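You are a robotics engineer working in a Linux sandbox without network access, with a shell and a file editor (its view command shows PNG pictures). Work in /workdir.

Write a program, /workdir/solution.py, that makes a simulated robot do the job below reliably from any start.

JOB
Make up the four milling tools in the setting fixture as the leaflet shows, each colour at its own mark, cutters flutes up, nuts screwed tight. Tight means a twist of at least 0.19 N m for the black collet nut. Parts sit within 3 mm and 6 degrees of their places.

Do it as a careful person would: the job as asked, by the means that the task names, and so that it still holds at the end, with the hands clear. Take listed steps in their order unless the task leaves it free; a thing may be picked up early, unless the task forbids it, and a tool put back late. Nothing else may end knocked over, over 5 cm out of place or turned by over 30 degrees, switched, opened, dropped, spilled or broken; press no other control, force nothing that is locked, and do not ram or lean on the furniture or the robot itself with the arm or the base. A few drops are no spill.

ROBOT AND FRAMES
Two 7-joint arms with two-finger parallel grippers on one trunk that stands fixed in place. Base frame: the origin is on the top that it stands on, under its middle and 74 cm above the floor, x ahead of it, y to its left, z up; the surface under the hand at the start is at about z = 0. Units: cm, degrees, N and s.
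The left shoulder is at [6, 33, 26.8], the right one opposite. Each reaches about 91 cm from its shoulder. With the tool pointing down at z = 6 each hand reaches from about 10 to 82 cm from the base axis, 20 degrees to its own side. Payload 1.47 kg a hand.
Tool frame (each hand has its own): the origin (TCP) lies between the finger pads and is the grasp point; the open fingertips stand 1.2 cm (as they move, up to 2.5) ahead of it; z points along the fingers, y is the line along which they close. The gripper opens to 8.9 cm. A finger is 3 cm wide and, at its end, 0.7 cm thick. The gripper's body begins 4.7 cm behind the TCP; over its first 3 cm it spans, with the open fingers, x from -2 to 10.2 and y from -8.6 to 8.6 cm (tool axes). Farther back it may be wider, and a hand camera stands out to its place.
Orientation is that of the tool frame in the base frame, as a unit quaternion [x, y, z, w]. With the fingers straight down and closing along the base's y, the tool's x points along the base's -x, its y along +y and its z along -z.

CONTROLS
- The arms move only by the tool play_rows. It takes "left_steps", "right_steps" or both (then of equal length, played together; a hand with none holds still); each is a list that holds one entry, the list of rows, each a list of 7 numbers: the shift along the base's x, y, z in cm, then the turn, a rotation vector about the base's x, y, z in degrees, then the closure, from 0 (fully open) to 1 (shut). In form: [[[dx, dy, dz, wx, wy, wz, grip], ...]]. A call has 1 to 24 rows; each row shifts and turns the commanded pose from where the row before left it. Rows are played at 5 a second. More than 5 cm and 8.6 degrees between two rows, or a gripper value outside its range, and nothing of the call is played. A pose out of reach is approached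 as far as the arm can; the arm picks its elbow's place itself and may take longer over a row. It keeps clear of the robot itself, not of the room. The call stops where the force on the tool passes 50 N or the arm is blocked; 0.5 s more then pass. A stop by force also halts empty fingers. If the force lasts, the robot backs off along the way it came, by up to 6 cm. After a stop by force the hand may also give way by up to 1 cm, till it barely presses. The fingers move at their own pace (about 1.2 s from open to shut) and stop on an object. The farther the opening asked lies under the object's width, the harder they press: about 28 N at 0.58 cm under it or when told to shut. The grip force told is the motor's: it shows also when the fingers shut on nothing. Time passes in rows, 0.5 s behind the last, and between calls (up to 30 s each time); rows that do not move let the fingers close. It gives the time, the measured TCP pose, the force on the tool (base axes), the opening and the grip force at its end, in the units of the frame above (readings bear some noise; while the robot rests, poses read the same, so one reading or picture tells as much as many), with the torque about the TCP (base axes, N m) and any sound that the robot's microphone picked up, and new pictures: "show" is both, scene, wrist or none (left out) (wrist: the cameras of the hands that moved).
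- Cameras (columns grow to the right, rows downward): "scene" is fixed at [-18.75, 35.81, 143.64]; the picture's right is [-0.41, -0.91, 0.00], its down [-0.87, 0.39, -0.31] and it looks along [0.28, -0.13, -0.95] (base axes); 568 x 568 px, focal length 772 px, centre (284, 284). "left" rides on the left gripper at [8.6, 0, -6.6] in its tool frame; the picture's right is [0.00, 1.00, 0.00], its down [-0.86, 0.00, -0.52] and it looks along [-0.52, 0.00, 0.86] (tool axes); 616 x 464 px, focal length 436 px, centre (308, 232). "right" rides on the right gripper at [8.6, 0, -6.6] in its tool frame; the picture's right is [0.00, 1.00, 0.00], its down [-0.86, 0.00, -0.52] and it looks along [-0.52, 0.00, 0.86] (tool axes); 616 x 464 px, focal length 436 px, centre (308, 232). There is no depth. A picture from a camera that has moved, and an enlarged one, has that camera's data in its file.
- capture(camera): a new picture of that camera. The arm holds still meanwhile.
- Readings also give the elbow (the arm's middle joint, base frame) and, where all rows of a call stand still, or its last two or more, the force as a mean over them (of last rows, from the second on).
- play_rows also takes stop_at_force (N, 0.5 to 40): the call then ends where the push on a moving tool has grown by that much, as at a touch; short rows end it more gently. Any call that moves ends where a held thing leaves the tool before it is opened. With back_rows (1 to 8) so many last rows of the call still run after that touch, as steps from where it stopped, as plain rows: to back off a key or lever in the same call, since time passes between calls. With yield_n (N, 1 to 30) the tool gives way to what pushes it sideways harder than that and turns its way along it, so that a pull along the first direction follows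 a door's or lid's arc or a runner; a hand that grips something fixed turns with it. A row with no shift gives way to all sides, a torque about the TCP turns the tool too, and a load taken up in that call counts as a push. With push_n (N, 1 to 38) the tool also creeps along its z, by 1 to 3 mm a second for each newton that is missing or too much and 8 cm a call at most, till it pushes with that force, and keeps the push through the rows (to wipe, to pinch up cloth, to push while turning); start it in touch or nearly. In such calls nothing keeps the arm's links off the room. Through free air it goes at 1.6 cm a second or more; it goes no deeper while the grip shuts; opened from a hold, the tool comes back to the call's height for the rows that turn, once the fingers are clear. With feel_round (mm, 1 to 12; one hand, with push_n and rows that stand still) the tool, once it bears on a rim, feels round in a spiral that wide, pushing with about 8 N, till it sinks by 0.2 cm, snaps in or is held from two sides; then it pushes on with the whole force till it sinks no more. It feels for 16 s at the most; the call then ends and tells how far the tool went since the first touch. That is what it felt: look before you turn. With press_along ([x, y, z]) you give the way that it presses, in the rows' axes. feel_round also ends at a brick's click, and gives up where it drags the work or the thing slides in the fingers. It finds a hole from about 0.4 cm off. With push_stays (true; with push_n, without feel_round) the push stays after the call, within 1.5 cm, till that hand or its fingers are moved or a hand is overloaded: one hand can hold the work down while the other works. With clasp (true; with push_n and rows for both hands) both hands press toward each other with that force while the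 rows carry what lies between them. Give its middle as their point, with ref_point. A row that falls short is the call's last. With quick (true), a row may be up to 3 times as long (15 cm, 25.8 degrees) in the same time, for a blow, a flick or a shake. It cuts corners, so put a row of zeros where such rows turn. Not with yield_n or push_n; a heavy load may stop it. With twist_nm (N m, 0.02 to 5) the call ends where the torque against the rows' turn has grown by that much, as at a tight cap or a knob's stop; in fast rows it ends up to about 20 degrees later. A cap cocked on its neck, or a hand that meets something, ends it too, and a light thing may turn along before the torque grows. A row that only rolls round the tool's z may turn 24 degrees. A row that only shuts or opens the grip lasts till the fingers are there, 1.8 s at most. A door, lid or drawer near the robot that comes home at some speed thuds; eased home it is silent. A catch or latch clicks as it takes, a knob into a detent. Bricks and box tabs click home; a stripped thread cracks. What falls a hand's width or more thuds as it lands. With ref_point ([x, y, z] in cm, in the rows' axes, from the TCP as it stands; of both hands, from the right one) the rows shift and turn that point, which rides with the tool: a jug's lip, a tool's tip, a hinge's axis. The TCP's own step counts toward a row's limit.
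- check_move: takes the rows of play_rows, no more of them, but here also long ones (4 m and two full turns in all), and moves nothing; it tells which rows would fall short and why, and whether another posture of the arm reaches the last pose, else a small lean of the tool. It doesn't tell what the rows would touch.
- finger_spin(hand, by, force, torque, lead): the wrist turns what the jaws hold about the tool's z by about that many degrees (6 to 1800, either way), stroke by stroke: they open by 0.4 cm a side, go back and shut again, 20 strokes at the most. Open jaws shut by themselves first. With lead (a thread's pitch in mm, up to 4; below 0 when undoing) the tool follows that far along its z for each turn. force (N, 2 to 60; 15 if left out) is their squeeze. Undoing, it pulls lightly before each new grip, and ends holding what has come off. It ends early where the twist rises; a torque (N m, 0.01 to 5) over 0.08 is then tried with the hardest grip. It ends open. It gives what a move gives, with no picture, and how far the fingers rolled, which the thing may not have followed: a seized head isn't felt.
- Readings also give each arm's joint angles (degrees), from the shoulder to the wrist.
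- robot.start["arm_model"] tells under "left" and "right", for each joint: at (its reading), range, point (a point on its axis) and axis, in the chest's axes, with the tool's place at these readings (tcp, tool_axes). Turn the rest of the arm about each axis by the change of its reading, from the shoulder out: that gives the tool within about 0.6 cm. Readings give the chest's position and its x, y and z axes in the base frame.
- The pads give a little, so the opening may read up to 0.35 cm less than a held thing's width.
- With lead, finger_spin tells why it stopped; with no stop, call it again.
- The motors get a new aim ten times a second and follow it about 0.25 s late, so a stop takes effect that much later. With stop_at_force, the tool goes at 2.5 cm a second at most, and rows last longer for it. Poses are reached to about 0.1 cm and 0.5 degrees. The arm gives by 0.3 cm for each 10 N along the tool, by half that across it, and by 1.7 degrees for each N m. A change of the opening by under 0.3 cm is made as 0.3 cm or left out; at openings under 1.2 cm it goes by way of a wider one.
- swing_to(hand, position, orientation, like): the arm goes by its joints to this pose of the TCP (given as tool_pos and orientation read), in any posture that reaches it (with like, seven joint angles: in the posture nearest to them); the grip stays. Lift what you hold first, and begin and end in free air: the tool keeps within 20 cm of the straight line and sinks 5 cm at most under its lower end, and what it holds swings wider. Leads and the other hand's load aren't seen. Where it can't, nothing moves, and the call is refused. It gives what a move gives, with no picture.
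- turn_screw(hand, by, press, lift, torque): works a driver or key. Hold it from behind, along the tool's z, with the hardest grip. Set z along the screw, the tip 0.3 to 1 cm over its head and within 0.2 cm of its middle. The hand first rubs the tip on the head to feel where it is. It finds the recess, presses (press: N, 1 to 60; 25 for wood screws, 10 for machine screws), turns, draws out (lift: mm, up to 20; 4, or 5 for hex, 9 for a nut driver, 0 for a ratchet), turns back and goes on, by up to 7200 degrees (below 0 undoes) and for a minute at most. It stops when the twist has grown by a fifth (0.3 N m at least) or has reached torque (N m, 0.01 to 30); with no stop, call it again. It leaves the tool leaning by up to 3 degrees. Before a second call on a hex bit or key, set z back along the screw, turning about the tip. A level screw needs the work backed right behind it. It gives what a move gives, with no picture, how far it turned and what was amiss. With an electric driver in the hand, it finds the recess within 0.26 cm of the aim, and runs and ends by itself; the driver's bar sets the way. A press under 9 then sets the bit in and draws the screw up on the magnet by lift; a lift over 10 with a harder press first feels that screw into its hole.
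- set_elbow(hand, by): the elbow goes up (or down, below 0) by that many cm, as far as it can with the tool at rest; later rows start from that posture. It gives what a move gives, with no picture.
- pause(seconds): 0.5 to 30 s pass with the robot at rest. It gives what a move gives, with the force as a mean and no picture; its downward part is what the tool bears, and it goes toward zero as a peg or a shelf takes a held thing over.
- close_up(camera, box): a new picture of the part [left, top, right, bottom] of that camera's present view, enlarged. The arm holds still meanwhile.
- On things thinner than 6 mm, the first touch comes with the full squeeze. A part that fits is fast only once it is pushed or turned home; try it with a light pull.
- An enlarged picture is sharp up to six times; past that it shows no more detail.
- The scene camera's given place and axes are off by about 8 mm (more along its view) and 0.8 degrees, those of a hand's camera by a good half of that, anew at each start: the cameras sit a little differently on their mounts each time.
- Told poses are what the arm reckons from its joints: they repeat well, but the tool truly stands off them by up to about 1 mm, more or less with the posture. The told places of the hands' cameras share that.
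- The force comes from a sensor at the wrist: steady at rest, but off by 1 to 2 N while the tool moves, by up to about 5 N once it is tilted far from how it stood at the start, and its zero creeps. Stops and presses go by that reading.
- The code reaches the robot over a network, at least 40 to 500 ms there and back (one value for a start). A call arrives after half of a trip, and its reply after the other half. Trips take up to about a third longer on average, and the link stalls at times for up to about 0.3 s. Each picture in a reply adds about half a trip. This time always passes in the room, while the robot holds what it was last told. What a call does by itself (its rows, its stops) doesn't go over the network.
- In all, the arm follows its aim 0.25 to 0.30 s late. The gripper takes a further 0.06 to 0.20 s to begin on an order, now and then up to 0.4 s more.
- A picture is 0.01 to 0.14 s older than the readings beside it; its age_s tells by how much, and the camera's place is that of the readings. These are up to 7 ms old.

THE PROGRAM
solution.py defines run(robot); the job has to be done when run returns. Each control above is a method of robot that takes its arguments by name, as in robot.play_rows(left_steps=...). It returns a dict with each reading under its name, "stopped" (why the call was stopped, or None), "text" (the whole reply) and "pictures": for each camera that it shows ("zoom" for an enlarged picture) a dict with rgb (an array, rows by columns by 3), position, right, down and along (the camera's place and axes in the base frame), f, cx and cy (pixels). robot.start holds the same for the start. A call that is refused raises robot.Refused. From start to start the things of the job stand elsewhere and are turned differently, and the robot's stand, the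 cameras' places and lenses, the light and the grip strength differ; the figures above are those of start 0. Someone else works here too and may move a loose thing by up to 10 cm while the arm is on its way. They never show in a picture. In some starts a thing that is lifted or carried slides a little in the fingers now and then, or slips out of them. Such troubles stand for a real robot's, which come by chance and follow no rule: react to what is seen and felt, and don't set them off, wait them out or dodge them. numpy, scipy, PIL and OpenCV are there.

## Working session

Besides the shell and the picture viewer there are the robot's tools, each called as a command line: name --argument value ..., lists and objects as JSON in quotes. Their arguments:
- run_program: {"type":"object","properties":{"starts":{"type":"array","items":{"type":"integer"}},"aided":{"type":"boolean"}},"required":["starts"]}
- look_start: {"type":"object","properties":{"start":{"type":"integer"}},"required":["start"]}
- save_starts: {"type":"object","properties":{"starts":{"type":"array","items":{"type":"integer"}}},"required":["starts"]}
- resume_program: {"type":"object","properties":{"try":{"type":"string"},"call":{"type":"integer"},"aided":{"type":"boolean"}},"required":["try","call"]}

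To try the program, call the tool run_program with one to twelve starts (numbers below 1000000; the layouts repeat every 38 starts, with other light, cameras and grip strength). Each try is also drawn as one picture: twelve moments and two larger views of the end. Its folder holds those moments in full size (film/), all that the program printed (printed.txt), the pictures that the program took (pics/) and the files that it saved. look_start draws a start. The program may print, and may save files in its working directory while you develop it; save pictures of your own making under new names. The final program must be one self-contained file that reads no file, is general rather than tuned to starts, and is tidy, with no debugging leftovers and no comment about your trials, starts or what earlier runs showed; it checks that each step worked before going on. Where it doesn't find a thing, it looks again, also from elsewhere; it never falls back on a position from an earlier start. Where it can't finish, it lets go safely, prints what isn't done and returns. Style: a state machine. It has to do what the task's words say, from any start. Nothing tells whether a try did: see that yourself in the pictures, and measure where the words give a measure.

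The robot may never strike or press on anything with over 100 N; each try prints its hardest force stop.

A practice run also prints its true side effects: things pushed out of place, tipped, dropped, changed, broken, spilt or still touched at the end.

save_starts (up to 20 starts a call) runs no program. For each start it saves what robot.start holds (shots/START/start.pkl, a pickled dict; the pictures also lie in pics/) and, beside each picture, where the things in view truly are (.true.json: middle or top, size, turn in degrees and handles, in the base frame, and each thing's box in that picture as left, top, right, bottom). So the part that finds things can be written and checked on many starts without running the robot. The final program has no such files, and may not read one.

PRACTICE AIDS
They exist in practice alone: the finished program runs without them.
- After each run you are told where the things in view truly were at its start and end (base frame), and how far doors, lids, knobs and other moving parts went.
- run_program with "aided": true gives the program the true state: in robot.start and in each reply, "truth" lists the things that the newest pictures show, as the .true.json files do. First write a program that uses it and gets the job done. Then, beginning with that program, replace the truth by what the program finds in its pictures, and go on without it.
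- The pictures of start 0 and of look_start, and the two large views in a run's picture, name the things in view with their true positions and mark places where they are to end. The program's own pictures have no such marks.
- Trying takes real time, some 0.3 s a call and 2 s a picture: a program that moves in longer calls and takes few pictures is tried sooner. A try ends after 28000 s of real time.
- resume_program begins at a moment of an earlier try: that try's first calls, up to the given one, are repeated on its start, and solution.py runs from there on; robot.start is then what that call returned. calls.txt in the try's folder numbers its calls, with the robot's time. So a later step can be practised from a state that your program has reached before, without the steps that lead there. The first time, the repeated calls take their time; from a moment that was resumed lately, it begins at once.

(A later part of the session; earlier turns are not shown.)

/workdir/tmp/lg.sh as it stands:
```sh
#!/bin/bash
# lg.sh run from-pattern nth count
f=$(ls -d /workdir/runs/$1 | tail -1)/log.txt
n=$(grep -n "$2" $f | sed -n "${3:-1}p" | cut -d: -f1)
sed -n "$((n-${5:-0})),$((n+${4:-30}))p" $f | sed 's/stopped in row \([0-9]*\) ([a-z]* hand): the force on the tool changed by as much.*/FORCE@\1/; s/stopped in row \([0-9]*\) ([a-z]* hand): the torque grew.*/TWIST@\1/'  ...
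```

run_program --starts '[125,126,127,128]' --aided true

```text
start 125: the program ran to its end; ended at 1227 s after 592 calls; force stops 0; side effects: none; picture: runs/025_start125/film.png
truly, at the start (base frame, cm): red tool holder middle [45.3, 31.6, 6.8], turned -97.0 degrees; red collet middle [32.1, -38.4, 2.3], turned -80.0 degrees; red milling cutter middle [43.8, -39.2, 4.8], turned -84.0 degrees; yellow tool holder middle [37.7, 36.4, 6.8], turned -162.0 degrees; yellow collet middle [34.1, -49.1, 2.3], turned -80.0 degrees; yellow milling cutter middle [42.7, -28.4, 4.8], turned -84.0 degrees; green tool holder middle [40.6, 24.0, 6.8], turned -52.0 degrees; green collet middle [31.2, -33.1, 2.3], turned -80.0 degrees; green milling cutter middle [43.2, -33.8, 4.8], turned -84.0 degrees; blue tool holder middle [32.9, 28.7, 6.8], turned -112.0 degrees; blue collet middle [33.1, -43.8, 2.3], turned -80.0 degrees; blue milling cutter middle [42.1, -23.0, 4.8], turned -84.0 degrees; black collet nut middle [15.9, -18.1, 1.3], turned 118.0 degrees; black collet nut middle [15.8, -31.7, 1.3], turned 94.0 degrees; black collet nut middle [17.5, -38.6, 1.3], turned 73.0 degrees; black collet nut middle [12.9, -54.4, 1.3], turned 117.0 degrees
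truly, at the end (base frame, cm): red tool holder middle [29.0, 8.5, 6.8], turned -91.0 degrees; red milling cutter middle [29.0, 8.5, 14.6], turned -111.0 degrees; yellow tool holder middle [29.0, -0.5, 6.8], turned 89.0 degrees; yellow milling cutter middle [29.0, -0.5, 14.6], turned -41.0 degrees; green tool holder middle [29.0, -9.5, 6.8], turned -91.0 degrees; green milling cutter middle [29.0, -9.4, 14.6], turned -40.0 degrees; blue tool holder middle [29.0, -18.5, 6.8], turned 90.0 degrees; blue collet middle [29.0, -18.5, 12.3], turned -18.0 degrees; blue milling cutter middle [28.9, -18.5, 14.6], turned -85.0 degrees; black collet nut middle [29.0, 8.5, 13.0], turned 152.0 degrees; black collet nut middle [15.8, -31.7, 1.3], turned 94.0 degrees; black collet nut middle [29.0, -0.5, 13.0], turned 179.0 degrees; black collet nut middle [29.0, -9.5, 13.0], turned 167.0 degrees
approach: no hand can take the black nut to its place
approach: no hand can take the black nut to its place
approach: no hand can take the black nut to its place
approach: no hand can take the black nut to its place
Not done: blue nut not fitted, blue nut not tight
REAL 1071 CPU 86

start 126: the program ran to its end; ended at 1219 s after 983 calls; force stops 5, the hardest at 50 N; side effects: none; picture: runs/025_start126/film.png
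truly, at the start (base frame, cm): red tool holder middle [25.6, 55.3, 6.8], turned -33.0 degrees; red collet middle [32.3, -19.3, 2.3], turned -101.0 degrees; red milling cutter middle [45.0, -19.3, 4.8], turned -81.0 degrees; yellow tool holder middle [18.0, 50.6, 6.8], turned -98.0 degrees; yellow collet middle [30.2, -29.9, 2.3], turned -101.0 degrees; yellow milling cutter middle [43.4, -8.6, 4.8], turned -81.0 degrees; green tool holder middle [30.4, 47.7, 6.8], turned 12.0 degrees; green collet middle [33.3, -14.0, 2.3], turned -101.0 degrees; green milling cutter middle [44.2, -14.0, 4.8], turned -81.0 degrees; blue tool holder middle [22.7, 42.9, 6.8], turned -48.0 degrees; blue collet middle [31.2, -24.6, 2.3], turned -101.0 degrees; blue milling cutter middle [42.5, -3.3, 4.8], turned -81.0 degrees; black collet nut middle [11.2, -7.5, 1.3], turned 64.0 degrees; black collet nut middle [20.1, -8.4, 1.3], turned 63.0 degrees; black collet nut middle [11.3, -20.4, 1.3], turned 80.0 degrees; black collet nut middle [16.7, -27.2, 1.3], turned 104.0 degrees
truly, at the end (base frame, cm): red tool holder middle [29.0, 28.5, 6.8], turned -89.0 degrees; red collet middle [29.0, 28.4, 12.3], turned -59.0 degrees; red milling cutter middle [34.6, 24.9, 0.3], turned -13.0 degrees; yellow tool holder middle [19.5, 32.9, 2.5], turned 135.0 degrees; yellow collet middle [30.2, -29.9, 2.3], turned -101.0 degrees; yellow milling cutter middle [43.4, -8.6, 4.8], turned -81.0 degrees; green tool holder middle [29.0, 10.5, 6.8], turned -90.0 degrees; green collet middle [29.0, 10.5, 12.6], turned 136.0 degrees; green milling cutter middle [44.2, -14.0, 4.8], turned -81.0 degrees; blue tool holder middle [29.0, 1.5, 6.8], turned -90.0 degrees; blue collet middle [29.0, 1.4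, 12.3], turned -91.0 degrees; blue milling cutter middle [42.5, -3.3, 4.8], turned -81.0 degrees; black collet nut middle [11.2, -7.5, 1.3], turned 64.0 degrees; black collet nut middle [20.1, -8.4, 1.3], turned 63.0 degrees; black collet nut middle [11.3, -20.4, 1.3], turned 80.0 degrees; black collet nut middle [16.7, -27.2, 1.3], turned 104.0 degrees
approach: the right hand did not get there: out of reach
approach: the right hand did not get there: out of reach
approach: the right hand did not get there: out of reach
finish: the right hand did not get there: out of reach
Not done: yellow holder not fitted, yellow collet not fitted, red cutter not fitted, yellow cutter not fitted, green cutter not fitted, blue cutter not fitted, REAL 1336 CPU 148

start 127: the program ran to its end; ended at 1988 s after 993 calls; force stops 1, the hardest at 55 N; side effects: none; picture: runs/025_start127/film.png
truly, at the start (base frame, cm): red tool holder middle [25.3, 21.4, 6.8], turned -47.0 degrees; red collet middle [31.4, -51.3, 2.3], turned -82.0 degrees; red milling cutter middle [43.2, -62.8, 4.8], turned -94.0 degrees; yellow tool holder middle [16.7, 18.6, 6.8], turned -112.0 degrees; yellow collet middle [32.9, -62.0, 2.3], turned -82.0 degrees; yellow milling cutter middle [44.0, -52.0, 4.8], turned -94.0 degrees; green tool holder middle [28.1, 12.8, 6.8], turned -2.0 degrees; green collet middle [30.7, -45.9, 2.3], turned -82.0 degrees; green milling cutter middle [43.6, -57.4, 4.8], turned -94.0 degrees; blue tool holder middle [19.5, 10.1, 6.8], turned -62.0 degrees; blue collet middle [32.2, -56.6, 2.3], turned -82.0 degrees; blue milling cutter middle [44.4, -46.6, 4.8], turned -94.0 degrees; black collet nut middle [20.1, -29.2, 1.3], turned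 111.0 degrees; black collet nut middle [14.7, -53.8, 1.3], turned 96.0 degrees; black collet nut middle [15.6, -60.9, 1.3], turned 66.0 degrees; leaflet middle [50.1, -3.9, 13.3], turned -89.0 degrees
truly, at the end (base frame, cm): red tool holder middle [29.0, -1.5, 6.8], turned -90.0 degrees; red collet middle [29.0, -1.5, 12.3], turned 6.0 degrees; red milling cutter middle [26.8, 6.5, 0.3], turned 90.0 degrees; yellow tool holder middle [29.0, -10.5, 6.8], turned -91.0 degrees; yellow collet middle [29.0, -10.4, 12.3], turned -1.0 degrees; yellow milling cutter middle [29.0, -10.4, 14.6], turned -20.0 degrees; green tool holder middle [29.0, -19.5, 6.8], turned -91.0 degrees; green milling cutter middle [29.0, -19.4, 14.6], turned -30.0 degrees; blue tool holder middle [29.0, -28.5, 6.8], turned -90.0 degrees; blue collet middle [29.1, -28.5, 12.3], turned -151.0 degrees; blue milling cutter middle [53.5, -51.6, 0.6], turned -86.0 degrees; black collet nut middle [20.1, -29.2, 1.3], turned 111.0 degrees; black collet nut middle [29.0, -10.5, 13.0], turned 79.0 degrees; black collet nut middle [29.0, -19.5, 13.0], turned -178.0 degrees; black collet nut middle [16.9, -54.6, 1.3], turned 75.0 degrees; collet block middle [30.8, -54.2, 0.9], turned -91.0 degrees
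approach: no hand can take the black nut to its place
approach: no hand can take the black nut to its place
approach: no hand can take the black nut to its place
approach: no hand can take the black nut to its place
Not done: red cutter not fitted, red nut not fitted, blue nut not fitted, red nut not tight, blue nut not tight
REAL 1752 CPU 254

start 128: the program ran to its end; ended at 1977 s after 890 calls; force stops 0; side effects: none; picture: runs/025_start128/film.png
truly, at the start (base frame, cm): red tool holder middle [25.5, 52.9, 6.8], turned -49.0 degrees; red collet middle [32.4, -15.3, 2.3], turned -91.0 degrees; red milling cutter middle [45.0, -31.2, 4.8], turned -78.0 degrees; yellow tool holder middle [16.9, 50.5, 6.8], turned -114.0 degrees; yellow collet middle [32.2, -26.1, 2.3], turned -91.0 degrees; yellow milling cutter middle [42.8, -20.6, 4.8], turned -78.0 degrees; green collet middle [32.5, -9.9, 2.3], turned -91.0 degrees; green milling cutter middle [43.9, -25.9, 4.8], turned -78.0 degrees; blue collet middle [32.3, -20.7, 2.3], turned -91.0 degrees; blue milling cutter middle [41.8, -15.3, 4.8], turned -78.0 degrees; black collet nut middle [13.0, 3.2, 1.3], turned 118.0 degrees; black collet nut middle [22.5, -17.6, 1.3], turned 94.0 degrees; black collet nut middle [32.1, -36.2, 1.3], turned 82.0 degrees; leaflet middle [49.9, 12.4, 13.3], turned -88.0 degrees; holder stand middle [22.4, 47.4, 3.9], turned -74.0 degrees; collet block middle [32.4, -18.0, 0.9], turned -91.0 degrees
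truly, at the end (base frame, cm): red tool holder middle [29.0, 28.5, 6.8], turned -90.0 degrees; red collet middle [29.0, 28.5, 12.3], turned -60.0 degrees; red milling cutter middle [36.8, 12.9, 0.3], turned -151.0 degrees; yellow tool holder middle [29.0, 19.5, 6.8], turned 89.0 degrees; yellow collet middle [29.0, 19.6, 12.3], turned -63.0 degrees; yellow milling cutter middle [29.0, 19.6, 14.6], turned 33.0 degrees; green tool holder middle [29.0, 10.6, 6.8], turned -91.0 degrees; green collet middle [29.0, 10.6, 12.3], turned -76.0 degrees; green milling cutter middle [29.0, 10.6, 14.6], turned -35.0 degrees; blue tool holder middle [29.0, 1.5, 6.8], turned 89.0 degrees; blue collet middle [29.0, 1.5, 12.3], turned -78.0 degrees; blue milling cutter middle [29.0, 1.5, 14.6], turned -50.0 degrees; black collet nut middle [29.0, 19.5, 13.0], turned 167.0 degrees; black collet nut middle [29.0, 1.5, 13.0], turned 46.0 degrees; black collet nut middle [29.0, 10.6, 13.0], turned 125.0 degrees; black collet nut middle [31.7, -34.3, 1.3], turned 81.0 degrees
carry: CHAOS yellow cutter
carry: CHAOS black nut
insert: the black nut does not go in
recover: the right hand did not get there: out of reach
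Not done: red cutter not fitted, red nut not fitted, red nut not tight
REAL 1614 CPU 147
```

```bash
cd /workdir && cat > tmp/ev.sh <<'E'
#!/bin/bash
# ev.sh run [from-pattern nth count]: events only
f=$(ls -d /workdir/runs/$1 | tail -1)/log.txt
awk '/^  #/{n=$1; next} !/STATE|elbow|calibration/{print n, $0}' $f > /tmp/ev.txt
if [ -n "$2" ]; then n=$(grep -n "$2" /tmp/ev.txt | sed -n "${3:-1}p" | cut -d: -f1); sed -n "$n,$((n+${4:-30}))p" /tmp/ev.txt; else grep -v '^#[0-9]*  ' /tmp/ev.txt; fi | sed 's/  */ /g' | cut -c1-${W:-170}
E
chmod +x tmp/ev.sh; grep -B1 rejected runs/025_start125/log.txt | grep -v '^--' | head -12 | cut -c1-170; grep -c rejected runs/025_start125/log.txt; for s in 5 6 7 8; do echo == 12$s; W=110 tmp/ev.sh 025_start12$s | uniq -f1 -c | head -32; done
```

```text
  #395 check_move  right hand would fall short: row 10, 11, 12 (row 10: the arm would meet the robot's body; short by 2.0 cm and 0.0 degrees; another posture of the arm r
 rejected right 7.1 [ 15. -30.   0.] [ 60. -30.   0.] False
1
== 125
      1 #90 carry: CHAOS blue holder
      1 #131 release: the blue holder is not seen in its place
      1 #185 carry: CHAOS yellow collet
      1 #205 carry: CHAOS green collet
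      1 #241 carry: CHAOS red cutter
      1 #339 carry: CHAOS blue cutter
      1 #401 approach: the left hand did not get there: out of reach
      1 #478 screw: the right hand did not get there: stopped in row 7 (right hand): the arm was blocked (arm near the
     10 #561 approach: no hand can take the black nut to its place
      1 #592 Not done: blue nut not fitted, blue nut not tight
      1 #592 REAL 1071 CPU 86
== 126
      1 #64 carry: CHAOS yellow holder
      9 #113 approach: no hand can take the yellow holder to its place
      1 #462 carry: CHAOS green collet
      1 #578 release: the green collet is not seen in its place
      1 #601 carry: CHAOS blue collet
      1 #635 carry: CHAOS red cutter
      1 #673 approach: the left hand did not get there: stopped in row 23 (left hand): the force on the tool passed it
      1 #711 approach: the left hand did not get there: stopped in row 19 (left hand): the force on the tool passed it
      1 #751 approach: the right hand did not get there: stopped in row 18 (right hand): the force on the tool passed 
      1 #791 approach: the left hand did not get there: stopped in row 23 (left hand): the force on the tool passed it
      1 #831 approach: the right hand did not get there: stopped in row 18 (right hand): the force on the tool passed 
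      4 #836 search: the right hand did not get there: out of reach
     20 #857 approach: the right hand did not get there: out of reach
      1 #982 finish: the right hand did not get there: out of reach
      1 #983 Not done: yellow holder not fitted, yellow collet not fitted, red cutter not fitted, yellow cutter not fi
      1 #983 REAL 1336 CPU 148
== 127
      1 #61 carry: CHAOS yellow holder
      1 #90 grasp: the right hand did not get there: stopped in row 2 (right hand): the held thing left the tool; the 
      1 #93 recover: the right hand did not get there: stopped in row 8 (right hand): the force on the tool passed its
      1 #273 release: the yellow holder is not seen in its place
      1 #368 carry: CHAOS green collet
      1 #388 carry: CHAOS blue collet
      1 #445 carry: CHAOS red cutter
      4 #468 grasp: the right hand did not get there: stopped in row 2 (right hand): the force on the tool changed by 
      1 #565 grasp: the red cutter has left the fingers
      1 #590 grasp: the fingers did not close on the red cutter
      1 #619 carry: the red cutter has left the fingers
      1 #681 release: the red cutter is not seen in its place
      1 #714 release: the green cutter is not seen in its place
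      1 #733 carry: CHAOS blue cutter
      1 #821 insert: the blue cutter does not go in
      1 #962 carry: CHAOS black nut
      9 #965 approach: no hand can take the black nut to its place
      1 #993 Not done: red cutter not fitted, red nut not fitted, blue nut not fitted, red nut not tight, blue nut not
      1 #993 REAL 1752 CPU 254
== 128
      1 #49 carry: CHAOS red holder
      1 #139 carry: CHAOS red collet
      1 #255 carry: CHAOS blue collet
      1 #301 carry: CHAOS red cutter
      1 #330 grasp: the fingers did not close on the red cutter
      8 #357 approach: the red cutter is no longer where it was
      1 #540 carry: CHAOS yellow cutter
      1 #796 carry: CHAOS black nut
      1 #847 insert: the black nut does not go in
      1 #849 recover: the right hand did not get there: out of reach
      1 #890 Not done: red cutter not fitted, red nut not fitted, red nut not tight
      1 #890 REAL 1614 CPU 147
```

```bash
cd /workdir && J=1 W=250 tmp/lg.sh 025_start125 'rejected' 1 14 1; echo ...; J=1 W=330 tmp/lg.sh 025_start125 'screw: the right' 1 0 7; echo ...; tmp/ev.sh 025_start125 'CHAOS blue holder' 1 18
```

```text
  #395 check_move  right hand would fall short: row 10, 11, 12 (row 10: the arm would meet the robot's body; short by 2.0 cm and 0.0 degrees; another posture of the arm reaches the last pose)
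 rejected right 7.1 [ 15. -30.   0.] [ 60. -30.   0.] False
  #396 24 r 843.3 26.25,-50.47,35.72 yp -32.3,-0.4 F 0,0.4,0.5 Tz 0.01 w 6.0 0.1 j 29,-60,-36,127,-31,105,33
  #397 4 r 844.9 25,-65.93,37.87 yp -30.0,-0.2 F -0.2,0.6,0.1 Tz 0.0 w 6.0 0.2 j 35,-55,-52,106,-43,109,12
 elbow 2.9
  #398 check_move  every row is in reach
 plan black nut [ 15.7  -31.58  -0.  ] 0 0.0 left cost 8.4 hold 1.3 w 4.2 [ 15. -30.   0.] [ 60. -30.   0.] None
  #399 24 l 851.6 21.99,25.78,22.71 yp 21.1,-17.8 F -0.4,-0.3,-0.4 Tz 0.01 w 6.16 0.1 j -25,-56,26,153,25,98,8
  #400 24 l 857.4 15.91,-31.36,10.26 yp 15.0,-30.2 F -0.3,-0.4,-0.1 Tz -0.01 w 6.16 0.0 j -79,-56,130,73,70,84,58 left hand out of reach, approached as far as the arm can: row 24 (row 24: the arm would meet the robot's body; short by 2.1 cm and 0.0 d
  #401 2 l 858.5 15.91,-31.37,10.31 yp 15.1,-30.0 F 0,-0.4,-0.1 Tz -0.02 w 6.16 0.0 j -79,-56,130,73,70,84,58
approach: the left hand did not get there: out of reach
  #402 capture scene 
 truth black collet nut [29.0, 8.5, 13.0] 152.0 0
 truth black collet nut [15.8, -31.7, 1.3] 94.0 0
 truth black collet nut [17.5, -38.6, 1.3] 73.0 0
 truth black collet nut [12.9, -54.4, 1.3] 117.0 0
...
  #472 1 r 1018.1 28.97,-0.49,15.27 yp -165.1,-0.2 F -0.4,0.2,0.6 Tz 0.0 w 5.24 0.0 j 162,23,-110,137,27,54,-161
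  #473 1 r 1019.1 29.08,-0.51,15.37 yp -165.2,-0.1 F -0.5,0.1,0.7 Tz -0.01 w 5.24 0.1 j 162,23,-110,137,27,54,-161
  #474 1 r 1020.6 29.08,-0.5,15.37 yp -165.2,-0.2 F -0.5,0.3,0.8 Tz -0.01 w 4.08 26.6 j 162,23,-110,137,27,54,-161
  #475 12 r 1024.2 29.01,-0.44,15.24 yp -85.4,-0.2 F -2.9,1.6,1.9 Tz 0.02 w 4.08 25.8 j 143,63,-105,133,61,82,94 the right forearm leant on something, up to 10 N
  #476 1 r 1025.6 29.08,-0.54,15.16 yp -85.4,-0.2 F -0.5,0.1,0.5 Tz 0.0 w 5.2 0.0 j 143,63,-104,133,61,82,94 the right forearm leant on something, up to 10 N
  #477 12 r 1026.3 29.08,-0.54,15.16 yp -85.2,-0.2 F -0.4,0.1,0.6 Tz -0.01 w 5.2 0.1 j 143,63,-104,133,61,82,94 stopped in row 1 (right hand): the arm was blocked (arm near the robot's body); the commanded pose is now the measured one
  #478 10 r 1028.3 29.01,-0.47,15.16 yp -126.3,-0.2 F -0.5,0.3,0.6 Tz -0.01 w 5.2 0.0 j 144,62,-104,134,60,80,136 stopped in row 7 (right hand): the arm was blocked (arm near the robot's body); the commanded pose is now the measured one
screw: the right hand did not get there: stopped in row 7 (right hand): the arm was blocked (arm near the robot's body); the commanded pose is now the measured one
...
#90 carry: CHAOS blue holder
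#91 truth blue tool holder [46.0, -3.0, 2.2] -133.0 76
#103 leads [32. -8. 27.] 3.3@47,-6,4 3.3@47,-6,4 3.2@47,-6,3 2.6@47,-7,3
#111 examine blue holder [46.03 -2.9 2.15] 75 [0.63 0.64 0.66 0.69]
#112 plan blue holder [43.99 2.52 0.58] 75 0.0 right cost 6.4 hold 7.9 w 5.2 [111. 5. -14.] [-60. -70. 0.] None
#113 locate blue holder 0.53 [-0.02 0.01 -0. ] 75.0
#115 locate blue holder 0.47 [-0.02 -0.02 0.03] 75.3
#120 held blue holder 0.07 0.12 [ 0.01 -0.03 -0.64] 4.4
#124 proud 4.61
#125 held blue holder 0.27 0.12 [ 0.03 -0.02 0.16] 1.4
#129 proud 1.24
#131 seated blue holder 0.5 [-0.03 0.1 0.93]
#131 release: the blue holder is not seen in its place
#132 truth blue tool holder [29.0, -18.4, 7.7] 74.0 0
#142 seated blue holder 0.74 [0.03 0.1 0.93]
#142 examine blue holder [ 29. -18.4 7.7] 0 [0.69 0.7 0.71 0.75]
#145 plan blue holder [ 28.99 -18.39 1.7 ] 0 7.800001715647038 left cost 0.1 hold 9.5 w 3.6 [-105. -0. 0.] [-90. -0. 0.] None
#147 locate blue holder 0.81 [ 0. -0.01 -0. ] 0.3
#149 locate blue holder 0.7 [0.01 0. 0.01] 0.3
```

```bash
cd /workdir && J=1 W=200 tmp/lg.sh 025_start125 '#402 ' 1 125 0 | grep -v truth | sed 's/ F .* j / j /' | grep -v 'STATE\|locate\|held\|proud' | awk 'NR<22 || NR>52'
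```

```text
  #402 capture scene 
  #403 1 l 860.3 15.91,-31.37,10.3 yp 15.1,-30.0 j -79,-56,130,73,70,84,58
  #404 7 l 862.4 15.95,-31.36,24.07 yp 15.2,-30.0 j -82,-49,127,62,65,96,68
 leads [ 16. -32.   1.]
 leads [ 17. -30.   8.]
  #405 24 l 868.0 18.55,31.05,31.17 yp 22.7,-14.7 j -25,-61,11,144,12,111,5
  #406 19 l 873.3 25.02,65.73,38.06 yp 29.8,-0.0 j -32,-20,-22,110,-7,88,-23
  #407 check_move  every row is in reach
  #408 11 r 876.5 23.12,-50.28,31.12 yp 36.2,10.1 j 38,-88,-38,138,-40,111,-24
  #409 check_move  every row is in reach
  #410 10 r 879.6 23.61,-58.69,31.11 yp -28.7,9.9 j 22,-74,-42,136,-46,98,21
  #411 check_move  every row is in reach
  #412 11 r 882.9 15.54,-62.61,31.14 yp -98.5,9.8 j 0,-63,-40,136,-44,95,71
  #413 check_move  every row is in reach
  #414 10 r 886.0 9.25,-56.98,31.13 yp -164.2,10.2 j -23,-58,-28,140,-32,100,123
 leads [ 17. -55.   8.] 3.0@16,-32,1 2.9@16,-32,1 2.9@16,-31,1 1.9@36,-71,6 1.9@36,-71,6 2.0@40,-71,1 2.0@40,-71,1 1.8@36,-71,6
  #415 17 r 890.5 25.02,-65.98,37.97 yp -30.0,0.3 j 36,-56,-52,106,-44,109,13
  #416 1 l 891.5 24.97,66,37.95 yp 29.8,-0.0 j -32,-20,-22,110,-7,88,-23
  #417 check_move  every row is in reach
  #418 15 r 895.5 37.99,-66.2,21.52 yp 68.9,-0.3 j 62,-75,-69,114,-68,102,-68
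  #419 check_move  every row is in reach
  #449 check_move  every row is in reach
  #450 12 r 961.0 38.98,-71.46,17.6 yp 32.2,22.1 j 53,-81,-78,112,-62,82,-46
  #451 check_move  every row is in reach
  #452 10 r 964.0 40.21,-72.13,17.6 yp 92.1,22.0 j 76,-79,-80,84,-58,108,-105
 examine black nut [ 41.46 -69.32  -0.25] 103 [-0.05 -0.01  0.    0.02  0.07  0.31  0.4   0.53  0.55]
 elbow -20.7
  #453 set_elbow r 976.0 40.18,-72.07,17.62 yp 92.3,22.1 j 86,-38,-127,88,-14,84,-131
 elbow -11.5
  #454 check_move  every row is in reach
 plan black nut [ 17.45 -38.45  -0.  ] 0 0.0 right cost 3.3 hold 1.3 w 4.2 [-45. -30.   0.] [ 60. -30.   0.] None
  #455 20 r 981.0 17.61,-38.65,8.22 yp -44.8,-29.8 j 85,59,-113,166,44,90,-32
  #456 1 r 982.2 17.64,-38.73,6.28 yp -45.2,-30.3 j 83,56,-107,166,47,86,-32
  #457 8 r 984.6 17.66,-38.68,3.74 yp -45.2,-29.9 j 80,53,-100,167,52,81,-32
  #458 1 r 985.8 17.75,-38.85,3.64 yp -44.7,-30.2 j 78,52,-99,166,52,80,-33
  #459 1 r 987.8 17.74,-38.85,3.64 yp -44.8,-30.1 j 78,52,-100,166,52,80,-33
  #460 2 r 989.0 17.72,-38.82,5.15 yp -44.8,-30.1 j 81,54,-104,166,49,84,-33
  #461 24 r 994.6 29.2,-0.18,23.42 yp 59.8,-30.2 j 118,65,-100,96,41,118,-48
  #462 1 r 995.5 29.21,-0.2,23.43 yp 59.8,-30.2 j 118,65,-100,96,41,118,-48
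  #463 1 r 996.7 29.2,-0.2,23.47 yp 60.3,-30.5 j 117,65,-100,96,41,118,-49
  #464 8 r 999.0 29.18,-0.23,21.73 yp 59.9,-30.4 j 119,62,-96,98,40,114,-46
  #465 14 r 1002.9 29.25,-0.17,15.78 yp 59.8,-30.4 j 119,59,-88,104,40,104,-42 FORCE@14
  #466 2 r 1004.0 29.25,-0.17,15.78 yp 59.8,-30.4 j 119,59,-88,104,40,104,-42
  #467 1 r 1005.3 29.25,-0.17,15.77 yp 59.9,-30.4 j 119,59,-88,104,40,104,-42
  #468 7 r 1007.5 29.2,-0.19,24.16 yp 59.9,-30.4 j 119,53,-93,96,34,112,-41
 seated black nut 0.66 [ 0.03 -0.03  0.07]
  #469 17 r 1011.9 29,-0.49,23.27 yp -164.9,0.2 j 167,29,-121,129,27,69,-163
  #470 16 r 1015.8 28.97,-0.5,15.26 yp -165.2,-0.1 j 162,23,-110,137,27,54,-161
  #471 1 r 1017.2 28.97,-0.5,15.27 yp -165.6,-0.1 j 162,24,-110,137,27,54,-161
  #472 1 r 1018.1 28.97,-0.49,15.27 yp -165.1,-0.2 j 162,23,-110,137,27,54,-161
  #473 1 r 1019.1 29.08,-0.51,15.37 yp -165.2,-0.1 j 162,23,-110,137,27,54,-161
  #474 1 r 1020.6 29.08,-0.5,15.37 yp -165.2,-0.2 j 162,23,-110,137,27,54,-161
  #475 12 r 1024.2 29.01,-0.44,15.24 yp -85.4,-0.2 j 143,63,-105,133,61,82,94 the right forearm leant on something, up to 10 N
  #476 1 r 1025.6 29.08,-0.54,15.16 yp -85.4,-0.2 j 143,63,-104,133,61,82,94 the right forearm leant on something, up to 10 N
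  #477 12 r 1026.3 29.08,-0.54,15.16 yp -85.2,-0.2 j 143,63,-104,133,61,82,94 stopped in row 1 (right hand): the arm was blocked (arm near the robot's body); the comm
  #478 10 r 1028.3 29.01,-0.47,15.16 yp -126.3,-0.2 j 144,62,-104,134,60,80,136 stopped in row 7 (right hand): the arm was blocked (arm near the robot's body); the co
screw: the right hand did not get there: stopped in row 7 (right hand): the arm was blocked (arm near the robot's body); the commanded pose is now the measured one
  #479 capture scene 
  #480 1 r 1030.0 29.03,-0.47,15.15 yp -126.3,-0.2 j 144,62,-104,134,60,80,136
  #481 5 r 1031.7 29,-0.48,24.02 yp -126.3,-0.3 j 144,59,-115,125,51,90,138
  #482 24 r 1037.4 29.04,-0.46,23.53 yp 66.3,-0.1 j 160,36,-117,128,33,73,-39
  #483 16 r 1041.3 29.03,-0.48,23.18 yp -165.4,-0.0 j 168,29,-121,129,26,69,-162
  #484 16 r 1045.2 29.05,-0.47,15.37 yp -165.1,0.1 j 163,22,-111,137,26,54,-160
  #485 1 r 1046.4 29.04,-0.47,15.37 yp -165.1,0.0 j 163,22,-111,137,26,54,-160
  #486 1 r 1047.4 29.04,-0.47,15.37 yp -165.6,0.1 j 163,22,-111,137,26,54,-160
  #487 1 r 1048.3 29.02,-0.45,15.25 yp -165.1,0.0 j 163,22,-111,137,26,54,-160
  #488 1 r 1050.2 29.01,-0.43,15.26 yp -165.1,0.2 j 162,22,-110,137,25,54,-160
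  #489 12 r 1054.9 28.97,-0.42,15.14 yp -85.2,-0.1 j 144,62,-104,134,60,80,95
  #490 1 r 1056.3 28.98,-0.44,15.01 yp -85.4,-0.1 j 144,62,-104,134,61,80,95
  #491 12 r 1059.4 29,-0.47,15.13 yp -164.5,0.1 j 166,19,-113,138,22,52,-158
```

```bash
cd /workdir && tmp/ev.sh 025_start126 'CHAOS yellow holder' 1 12;  grep -B1 rejected runs/025_start126/log.txt | grep check_move | head -12 | cut -c1-150; echo ...; tmp/ev.sh 025_start126 'CHAOS green collet' 1 40 | grep -v rejected;  J=1 W=330 tmp/lg.sh 025_start126 'approach: the left' 1 0 5; J=1 W=330 tmp/lg.sh 025_start126 'approach: the right' 1 0 5
```

```text
#64 carry: CHAOS yellow holder
#65 truth yellow tool holder [19.5, 32.9, 2.5] 135.0 90
#75 leads [24. 34. 27.] 3.7@17,30,4 3.7@17,30,3 3.7@17,30,3 3.7@17,30,4 2.9@32,48,9 2.9@32,48,9 2.9@32,48,9
#79 examine yellow holder [19.42 32.68 2.5 ] 90 [0.68 0.7 ]
#80 rejected left 28.9 [-149. 10. -25.] [-90. 10. -25.] True
#81 rejected left 29.7 [-149. 10. -25.] [ 90. 10. -25.] True
#82 rejected left 29.7 [-149. 10. -25.] [-30. 10. -25.] True
#83 rejected left 30.0 [-149. 10. -25.] [ 30. 10. -25.] True
#84 rejected left 30.6 [-149. 10. -25.] [-150. 10. -25.] True
#85 rejected left 30.1 [-149. 10. -25.] [-90. 10. -25.] True
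#86 rejected left 30.7 [-149. 10. -25.] [-180. 10. -25.] True
#87 rejected left 30.9 [-149. 10. -25.] [120. 10. -25.] True
#88 rejected left 29.9 [-149. 10. -25.] [ 60. 10. -25.] True
  #80 check_move  left hand would fall short: row 7, 8, 9, 10, 11, 12 (row 7: the arm would meet the robot's body; short by 0.8 cm and 8.0 degrees; an
  #81 check_move  left hand would fall short: row 7, 8, 9, 10, 11, 12, 13 (row 7: the arm would meet the robot's body; short by 0.8 cm and 8.0 degrees
  #82 check_move  left hand would fall short: row 7, 8, 9, 10, 11, 12, 13 (row 7: the arm would meet the robot's body; short by 0.8 cm and 8.0 degrees
  #83 check_move  left hand would fall short: row 7, 8, 9, 10, 11, 12, 13 (row 7: the arm would meet the robot's body; short by 0.8 cm and 8.0 degrees
  #84 check_move  left hand would fall short: row 7, 8, 9, 10, 11, 12, 13, 14, 15, 16 (row 7: the arm would meet the robot's body; short by 0.8 cm and
  #85 check_move  left hand would fall short: row 7, 8, 9, 10, 11, 12, 13 (row 7: the arm would meet the robot's body; short by 0.8 cm and 8.0 degrees
  #86 check_move  left hand would fall short: row 7, 8, 9, 10, 11, 12, 13, 14, 15, 16, 17, 18, 19, 20, 21 (row 7: the arm would meet the robot's body;
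  #87 check_move  left hand would fall short: row 7, 8, 9, 10, 11, 12, 13 (row 7: the arm would meet the robot's body; short by 0.8 cm and 8.0 degrees
  #88 check_move  left hand would fall short: row 7, 8, 9, 10, 11, 12, 13 (row 7: the arm would meet the robot's body; short by 0.8 cm and 8.0 degrees
  #89 check_move  left hand would fall short: row 7, 8, 9, 10, 11, 12, 13 (row 7: the arm would meet the robot's body; short by 0.8 cm and 8.0 degrees
  #90 check_move  left hand would fall short: row 7, 8, 9, 10, 11, 12 (row 7: the arm would meet the robot's body; short by 0.8 cm and 8.0 degrees; an
  #91 check_move  left hand would fall short: row 7, 8, 9, 10, 11, 12 (row 7: the arm would meet the robot's body; short by 0.8 cm and 8.0 degrees; an
...
#462 carry: CHAOS green collet
#463 truth green collet [33.6, -15.6, 3.0] -165.0 80
#473 seated green collet 0.28 [ 0.03 0.1 -0.6 ]
#483 seated green collet 0.32 [-0.03 0.1 -0.6 ]
#491 leads [29. 10. 14.]
#499 leads [17. 15. 8.]
#507 leads [43. 15. 8.] 1.9@30,11,8 1.9@30,11,8
#515 seated green collet 0.21 [ 0.03 0.1 -0.6 ]
#515 examine green collet [28.7 10.66 8.14] 168 [0.07 0.08 0.23 0.33]
#525 seated green collet 0.24 [-0.03 0.1 -0.6 ]
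#525 examine green collet [29.06 10.62 8.65] 171 [0.01 0.07 0.1 0.25 0.26 0.27 0.3 0.35 0.37]
#531 leads [ 17. -10. 8.] 2.9@34,-17,3 2.9@34,-17,3 2.9@34,-16,3 1.8@24,13,8 1.8@24,13,8
#542 examine green collet [ 33.7 -15.73 3.01] 81 [0.61 0.71 0.81 0.86]
#544 plan green collet [ 33.57 -14.06 2.73] 81 1.8 right cost 5.7 hold 2.7 w 2.5 [94. 11. 0.] [ 0. -70. 0.] None
#546 locate green collet 0.69 [-0.01 0.01 0. ] 80.8
#548 locate green collet 0.64 [-0.02 0.03 -0. ] 80.8
#552 held green collet 0.26 0.5 [ 0.05 0.02 -0.18] 4.4
#556 proud 1.36
#557 held green collet 0.75 0.74 [ 0.02 0. -0.02] 0.7
#561 proud 1.38
#562 held green collet 0.76 0.78 [ 0.01 0. -0.02] 0.7
#566 proud 1.36
#567 held green collet 0.75 0.76 [ 0.02 0. -0.03] 0.8
#571 proud 1.37
#572 held green collet 0.76 0.76 [ 0. 0.01 -0.01] 0.3
#576 proud 1.33
#578 seated green collet 0.21 [ 0.1 -0.03 0.17]
#578 release: the green collet is not seen in its place
#579 truth green collet [29.0, 10.5, 12.6] 136.0 11
#589 seated green collet 0.64 [-0.03 -0.1 0.17]
#593 plan blue collet [ 31.17 -24.8 0.58] 0 1.8 left cost 0.0 hold 2.7 w 2.5 [-75. 0. 0.] [-60. -0. 0.] None
#595 locate blue collet 0.81 [ 0.25 0.31 -0.09] 0.2
#597 locate blue collet 0.72 [-0.03 0.08 -0.13] 0.3
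#601 carry: CHAOS blue collet
#602 truth blue collet [28.9, 1.9, 13.6] -94.0 54
#612 seated blue collet 0.13 [-0.1 -0.1 -0.6]
#612 examine blue collet [28.84 1.9 13.61] 55 [0.5 0.67 0.72 0.76]
#614 plan blue collet [29.27 0.58 12.63] 55 12.8 left cost 2.9 hold 2.7 w 2.5 [-72. 35. 0.] [-75. -20. 0.] None
#615 locate blue collet 0.82 [ 0.09 0.04 -0.04] 54.6
#617 locate blue collet 0.7 [ 0.01 0.01 -0.04] 54.5
#621 held blue collet 0.83 0.83 [ 0.02 -0.02 -0.02] 0.4
  #671 set_elbow l 785.0 31.22,22.09,16.19 yp -134.8,0.3 F -0.3,0.2,0.7 Tz 0.02 w 8.88 0.1 j 30,-36,-6,160,-4,56,-108 left hand out of reach, approached as far as the arm can: row 1
 elbow 1.9
  #672 check_move  every row is in reach
 plan red cutter [33.58 21.1   0.27] 89 0.0 left cost 17.1 hold 4.0 w 7.9 [  2. -30.   0.] [150. -30.   0.] [43. 58.  0.]
  #673 24 l 790.5 34.38,25.15,8.36 yp 2.6,-31.0 F -0.1,-0.3,3.3 Tz 0.02 w 8.92 0.5 j 0,6,11,136,6,69,11 stopped in row 23 (left hand): the force on the tool passed its limit at 50 N (the readings are from after the stop); the commanded pose is now the measured one
approach: the left hand did not get there: stopped in row 23 (left hand): the force on the tool passed its limit at 50 N (the readings are from after the stop); the commanded pose is now the measured one
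 elbow -6.4
  #749 check_move  every row is in reach
 plan red cutter [33.64 21.02  0.26] 89 0.0 right cost 20.4 hold 4.0 w 7.9 [  2. -20.   0.] [ 60. -20.   0.] [13.  3.  0.]
  #750 24 r 934.2 31.54,-21.21,15.68 yp -8.2,-13.6 F 0.3,0.8,-0.9 Tz 0.03 w 8.88 0.0 j -1,-24,20,149,15,66,17
  #751 19 r 938.5 34.27,24.96,8.65 yp 2.4,-20.4 F 0.3,0.4,1.1 Tz 0.02 w 8.92 0.6 j 42,58,31,58,-8,79,62 stopped in row 18 (right hand): the force on the tool passed its limit at 50 N (the readings are from after the stop); the commanded pose is now the measured on
approach: the right hand did not get there: stopped in row 18 (right hand): the force on the tool passed its limit at 50 N (the readings are from after the stop); the commanded pose is now the measured one
```

View /workdir/runs/025_start126/film.png

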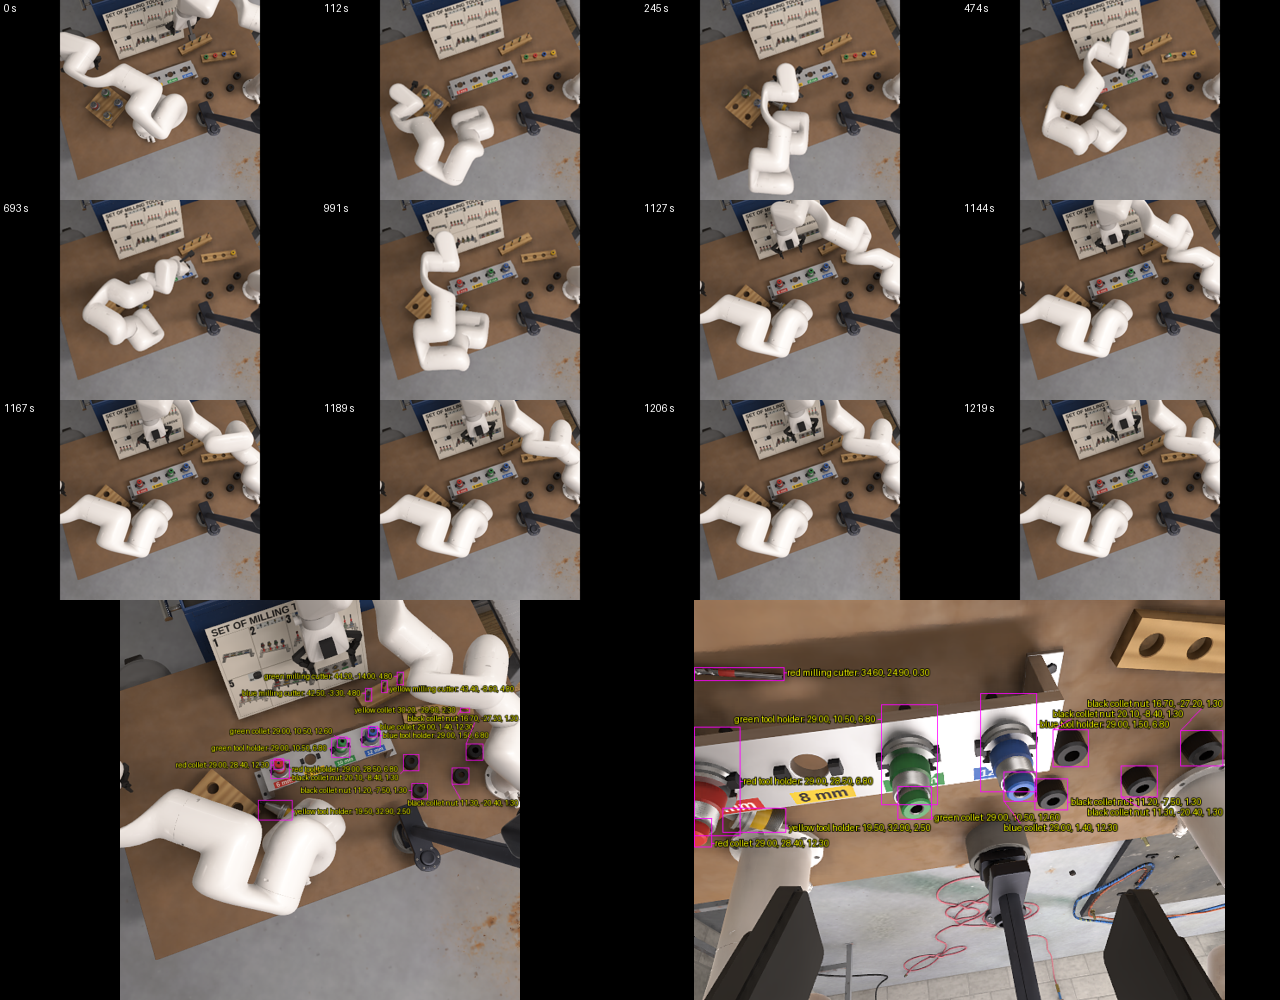

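```bash
cd /workdir && J=1 W=300 tmp/lg.sh 025_start126 'search: the right' 1 0 12 | sed 's/ F .* j / j /' | grep '#'; echo ==== 127;  W=250 tmp/lg.sh 025_start127 'grasp: the right' 1 8 12 | grep -v STATE; tmp/ev.sh 025_start127 'recover: the right' 1 40 | grep -v rejected
```

```text
  #830 24 r 1093.9 28.51,-22.58,15.96 yp -7.5,-13.7 j -13,-34,31,154,22,72,9
  #831 19 r 1098.1 34.21,24.96,8.63 yp 2.6,-20.5 j 37,61,41,58,-17,80,66 stopped in row 18 (right hand): the force on the tool passed its limit at 50 N (the readings are from after the stop); the commanded pose is now the measured on
  #832 capture scene 
  #833 1 r 1099.3 34.22,24.96,8.63 yp 2.6,-20.5 j 37,61,41,58,-17,79,66
  #834 8 r 1102.8 34.23,24.65,23.89 yp 2.4,-20.2 j 58,62,-4,21,21,109,58
  #835 24 r 1104.8 35.2,21.63,24.22 yp 2.1,-20.2 j 54,74,-6,-3,24,121,60 right hand out of reach, approached as far as the arm can: row 2 (row 2: joint 4 at its end (1 is at the shoulder); short by 2.4 cm and 1.0 degrees)
  #836 15 r 1105.7 35.24,21.5,24.43 yp 1.6,-19.7 j 54,74,-6,-4,24,121,61 right hand out of reach, approached as far as the arm can: row 1 (row 1: joint 4 at its end (1 is at the shoulder); short by 0.6 cm and 1.0 degrees)
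==== 127
 plan yellow holder [38.24 20.8   0.53] 75 0.0 right cost 15.9 hold 10.6 w 4.2 [106.  20. -14.] [ 90.  20. -14.] [41. 26.  3.]
  #83 24 r 198.1 38.76,-4.52,14.43 yp 90.9,17.7 F 0.3,-0.1,-0.1 Tz 0.02 w 5.21 0.1
  #84 8 r 200.4 38.09,10.47,10.42 yp 106.2,19.9 F 0.3,0.1,0 Tz 0.02 w 5.21 0.1
 locate yellow holder 0.62 [0.03 0.01 0.01] 75.6
  #85 1 r 201.8 38.15,10.4,8.57 yp 106.1,19.9 F 0.1,0,-0.2 Tz 0.01 w 5.21 0.0
  #86 10 r 204.4 38.27,10.43,4.84 yp 106.1,19.9 F 0.7,0.3,0.5 Tz 0.02 w 5.21 0.3
 locate yellow holder 0.53 [-0.    0.    0.01] 75.8
  #87 1 r 205.6 38.31,10.42,4.65 yp 105.8,20.7 F 2.3,-0.1,2.5 Tz -0.03 w 5.25 1.2
  #88 1 r 207.6 38.35,10.41,4.78 yp 106.0,20.8 F 2.6,0.5,4.5 Tz -0.06 w 4.37 27.8
  #89 2 r 208.7 38.08,10.38,5.98 yp 106.3,20.0 F -1.3,-0.1,-0.8 Tz 0.06 w 3.32 9.5 stopped in row 2 (right hand): the held thing left the tool; the commanded pose is now the measured one
  #90 2 r 209.8 38.12,10.39,6.01 yp 106.4,20.1 F 0.6,0.1,0.4 Tz 0.01 w 3.28 27.8
grasp: the right hand did not get there: stopped in row 2 (right hand): the held thing left the tool; the commanded pose is now the measured one
  #91 capture scene 
 truth yellow tool holder [37.6, 15.0, 2.1] -114.0 75
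  #92 8 r 212.6 38.46,11.83,12.4 yp 96.0,24.4 F 1.2,-0.2,0.9 Tz 0.04 w 3.23 27.5 stopped in row 8 (right hand): the force on the tool passed its limit at 55 N (the readings are from after the stop); the commanded pose is now the measured one
  #93 2 r 213.6 38.36,11.76,12.38 yp 95.8,24.8 F -0.2,-0.2,1.4 Tz -0.03 w 3.19 27.5
recover: the right hand did not get there: stopped in row 8 (right hand): the force on the tool passed its limit at 55 N (the readings are from after the stop); the commanded pose is now the measured one
  #94 capture scene 
 truth yellow tool holder [40.8, 11.9, 5.7] -96.0 22
#93 recover: the right hand did not get there: stopped in row 8 (right hand): the force on the tool passed its limit at 55 N (the readings are from after the stop); the c
#94 truth yellow tool holder [40.8, 11.9, 5.7] -96.0 22
#104 leads [39. 12. 3.] 2.9@30,13,9 2.9@30,13,9 2.8@30,13,9 1.4@25,17,0
#112 examine yellow holder [28.03 13.16 6.81] 1 [0.37 0.37 0.38 0.4 ]
#122 examine yellow holder [27.94 13.13 6.81] 0 [0.36 0.36 0.38 0.39 0.42 0.46 0.46 0.48 0.48]
#146 leads [43. 10. 8.] 1.9@30,13,9 1.9@30,13,9
#152 leads [17. 10. 8.] 1.9@30,13,8 1.9@30,13,9
#160 leads [43. 35. 8.]
#169 leads [ 43. -15. 8.]
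#169 leads [17. 35. 8.]
#177 leads [ 17. -15. 8.]
#185 leads [ 43. -40. 8.] 3.6@30,-45,2 3.6@30,-45,2 3.5@32,-45,3 3.5@30,-46,1 3.5@32,-45,3 3.9@44,-57,4 3.9@44,-57,5 3.9@44,-57,4
#193 examine yellow holder [ 30.79 -43.93 -2.6 ] 17 [0.14 0.2 0.25 0.33]
#201 examine yellow holder [ 31.21 -43.57 -2.22] 24 [0.14 0.16 0.22 0.26 0.27 0.27 0.27 0.3 ]
#209 examine yellow holder [ 47.34 -56.84 4.3 ] 85 [-0.02 0.02 0.09 0.16]
#219 examine yellow holder [ 40.1 -57.31 2.61] 92 [-0.04 0.01 0.06 0.08 0.08 0.11 0.12 0.12 0.14]
#227 examine yellow holder [ 26.29 -53.24 2.5 ] 90 [0.64 0.66 0.68 0.69]
#228 plan yellow holder [ 27.47 -59.12 2.52] 90 0.0 right cost 9.1 hold 10.6 w 3.6 [-79. 0. 0.] [90. 0. 0.] [41. 25. 2.]
#229 locate yellow holder 0.65 [ 0.01 0.02 -0.01] 90.2
#231 locate yellow holder 0.62 [-0.01 -0. 0. ] 90.2
#249 leads [41. 25. 2.] 3.7@42,26,4 3.7@42,27,4 3.7@41,26,4 3.7@41,27,4 1.9@30,13,9 1.9@30,13,9
#257 examine yellow holder [41.33 29.42 2.13] 75 [0.6 0.65 0.67 0.71]
#259 plan yellow holder [41.42 35.21 0.52] 75 0.0 right cost 4.0 hold 7.9 w 5.0 [89. 25. 0.] [ 0. -50. 0.] None
#261 locate yellow holder 0.57 [-0.02 0.02 0.03] 74.9
#263 locate yellow holder 0.54 [-0.02 0. 0.03] 75.0
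#267 held yellow holder 0.31 0.42 [-0.03 -0.09 0.03] 0.7
#271 proud 2.3
#273 seated yellow holder 0.55 [ 0.03 -0.03 0.93]
#273 release: the yellow holder is not seen in its place
#274 truth yellow tool holder [29.1, -10.6, 7.7] -134.0 0
#284 seated yellow holder 0.76 [ 0.1 -0.1 0.93]
#284 examine yellow holder [ 29.06 -10.52 7.76] 0 [0.7 0.71 0.73 0.76]
#285 plan yellow holder [ 29.02 -10.52 1.76] 0 7.80001554250267 right cost 0.2 hold 9.5 w 3.6 [45. -0. 0.] [90. 0. 0.] None
#286 locate yellow holder 0.73 [ 0.05 0.02 -0.06] 0.4
#288 locate yellow holder 0.65 [0.03 0.01 0. ] 0.5
#292 held yellow holder 0.59 0.67 [-0.1 -0.05 -0.05] 0.8
#296 proud 0.02
#298 seated yellow holder 0.77 [ 0.03 -0.03 -0.03]
#300 plan green holder [28.06 12.73 0.8 ] 0 7.8 left cost 0.2 hold 9.5 w 3.6 [-1. 0. 0.] [-90. -0. 0.] None
#301 locate green holder 0.78 [-0.11 0.38 -0.06] 0.2
#303 locate green holder 0.76 [0.03 0.01 0.01] 0.4
```

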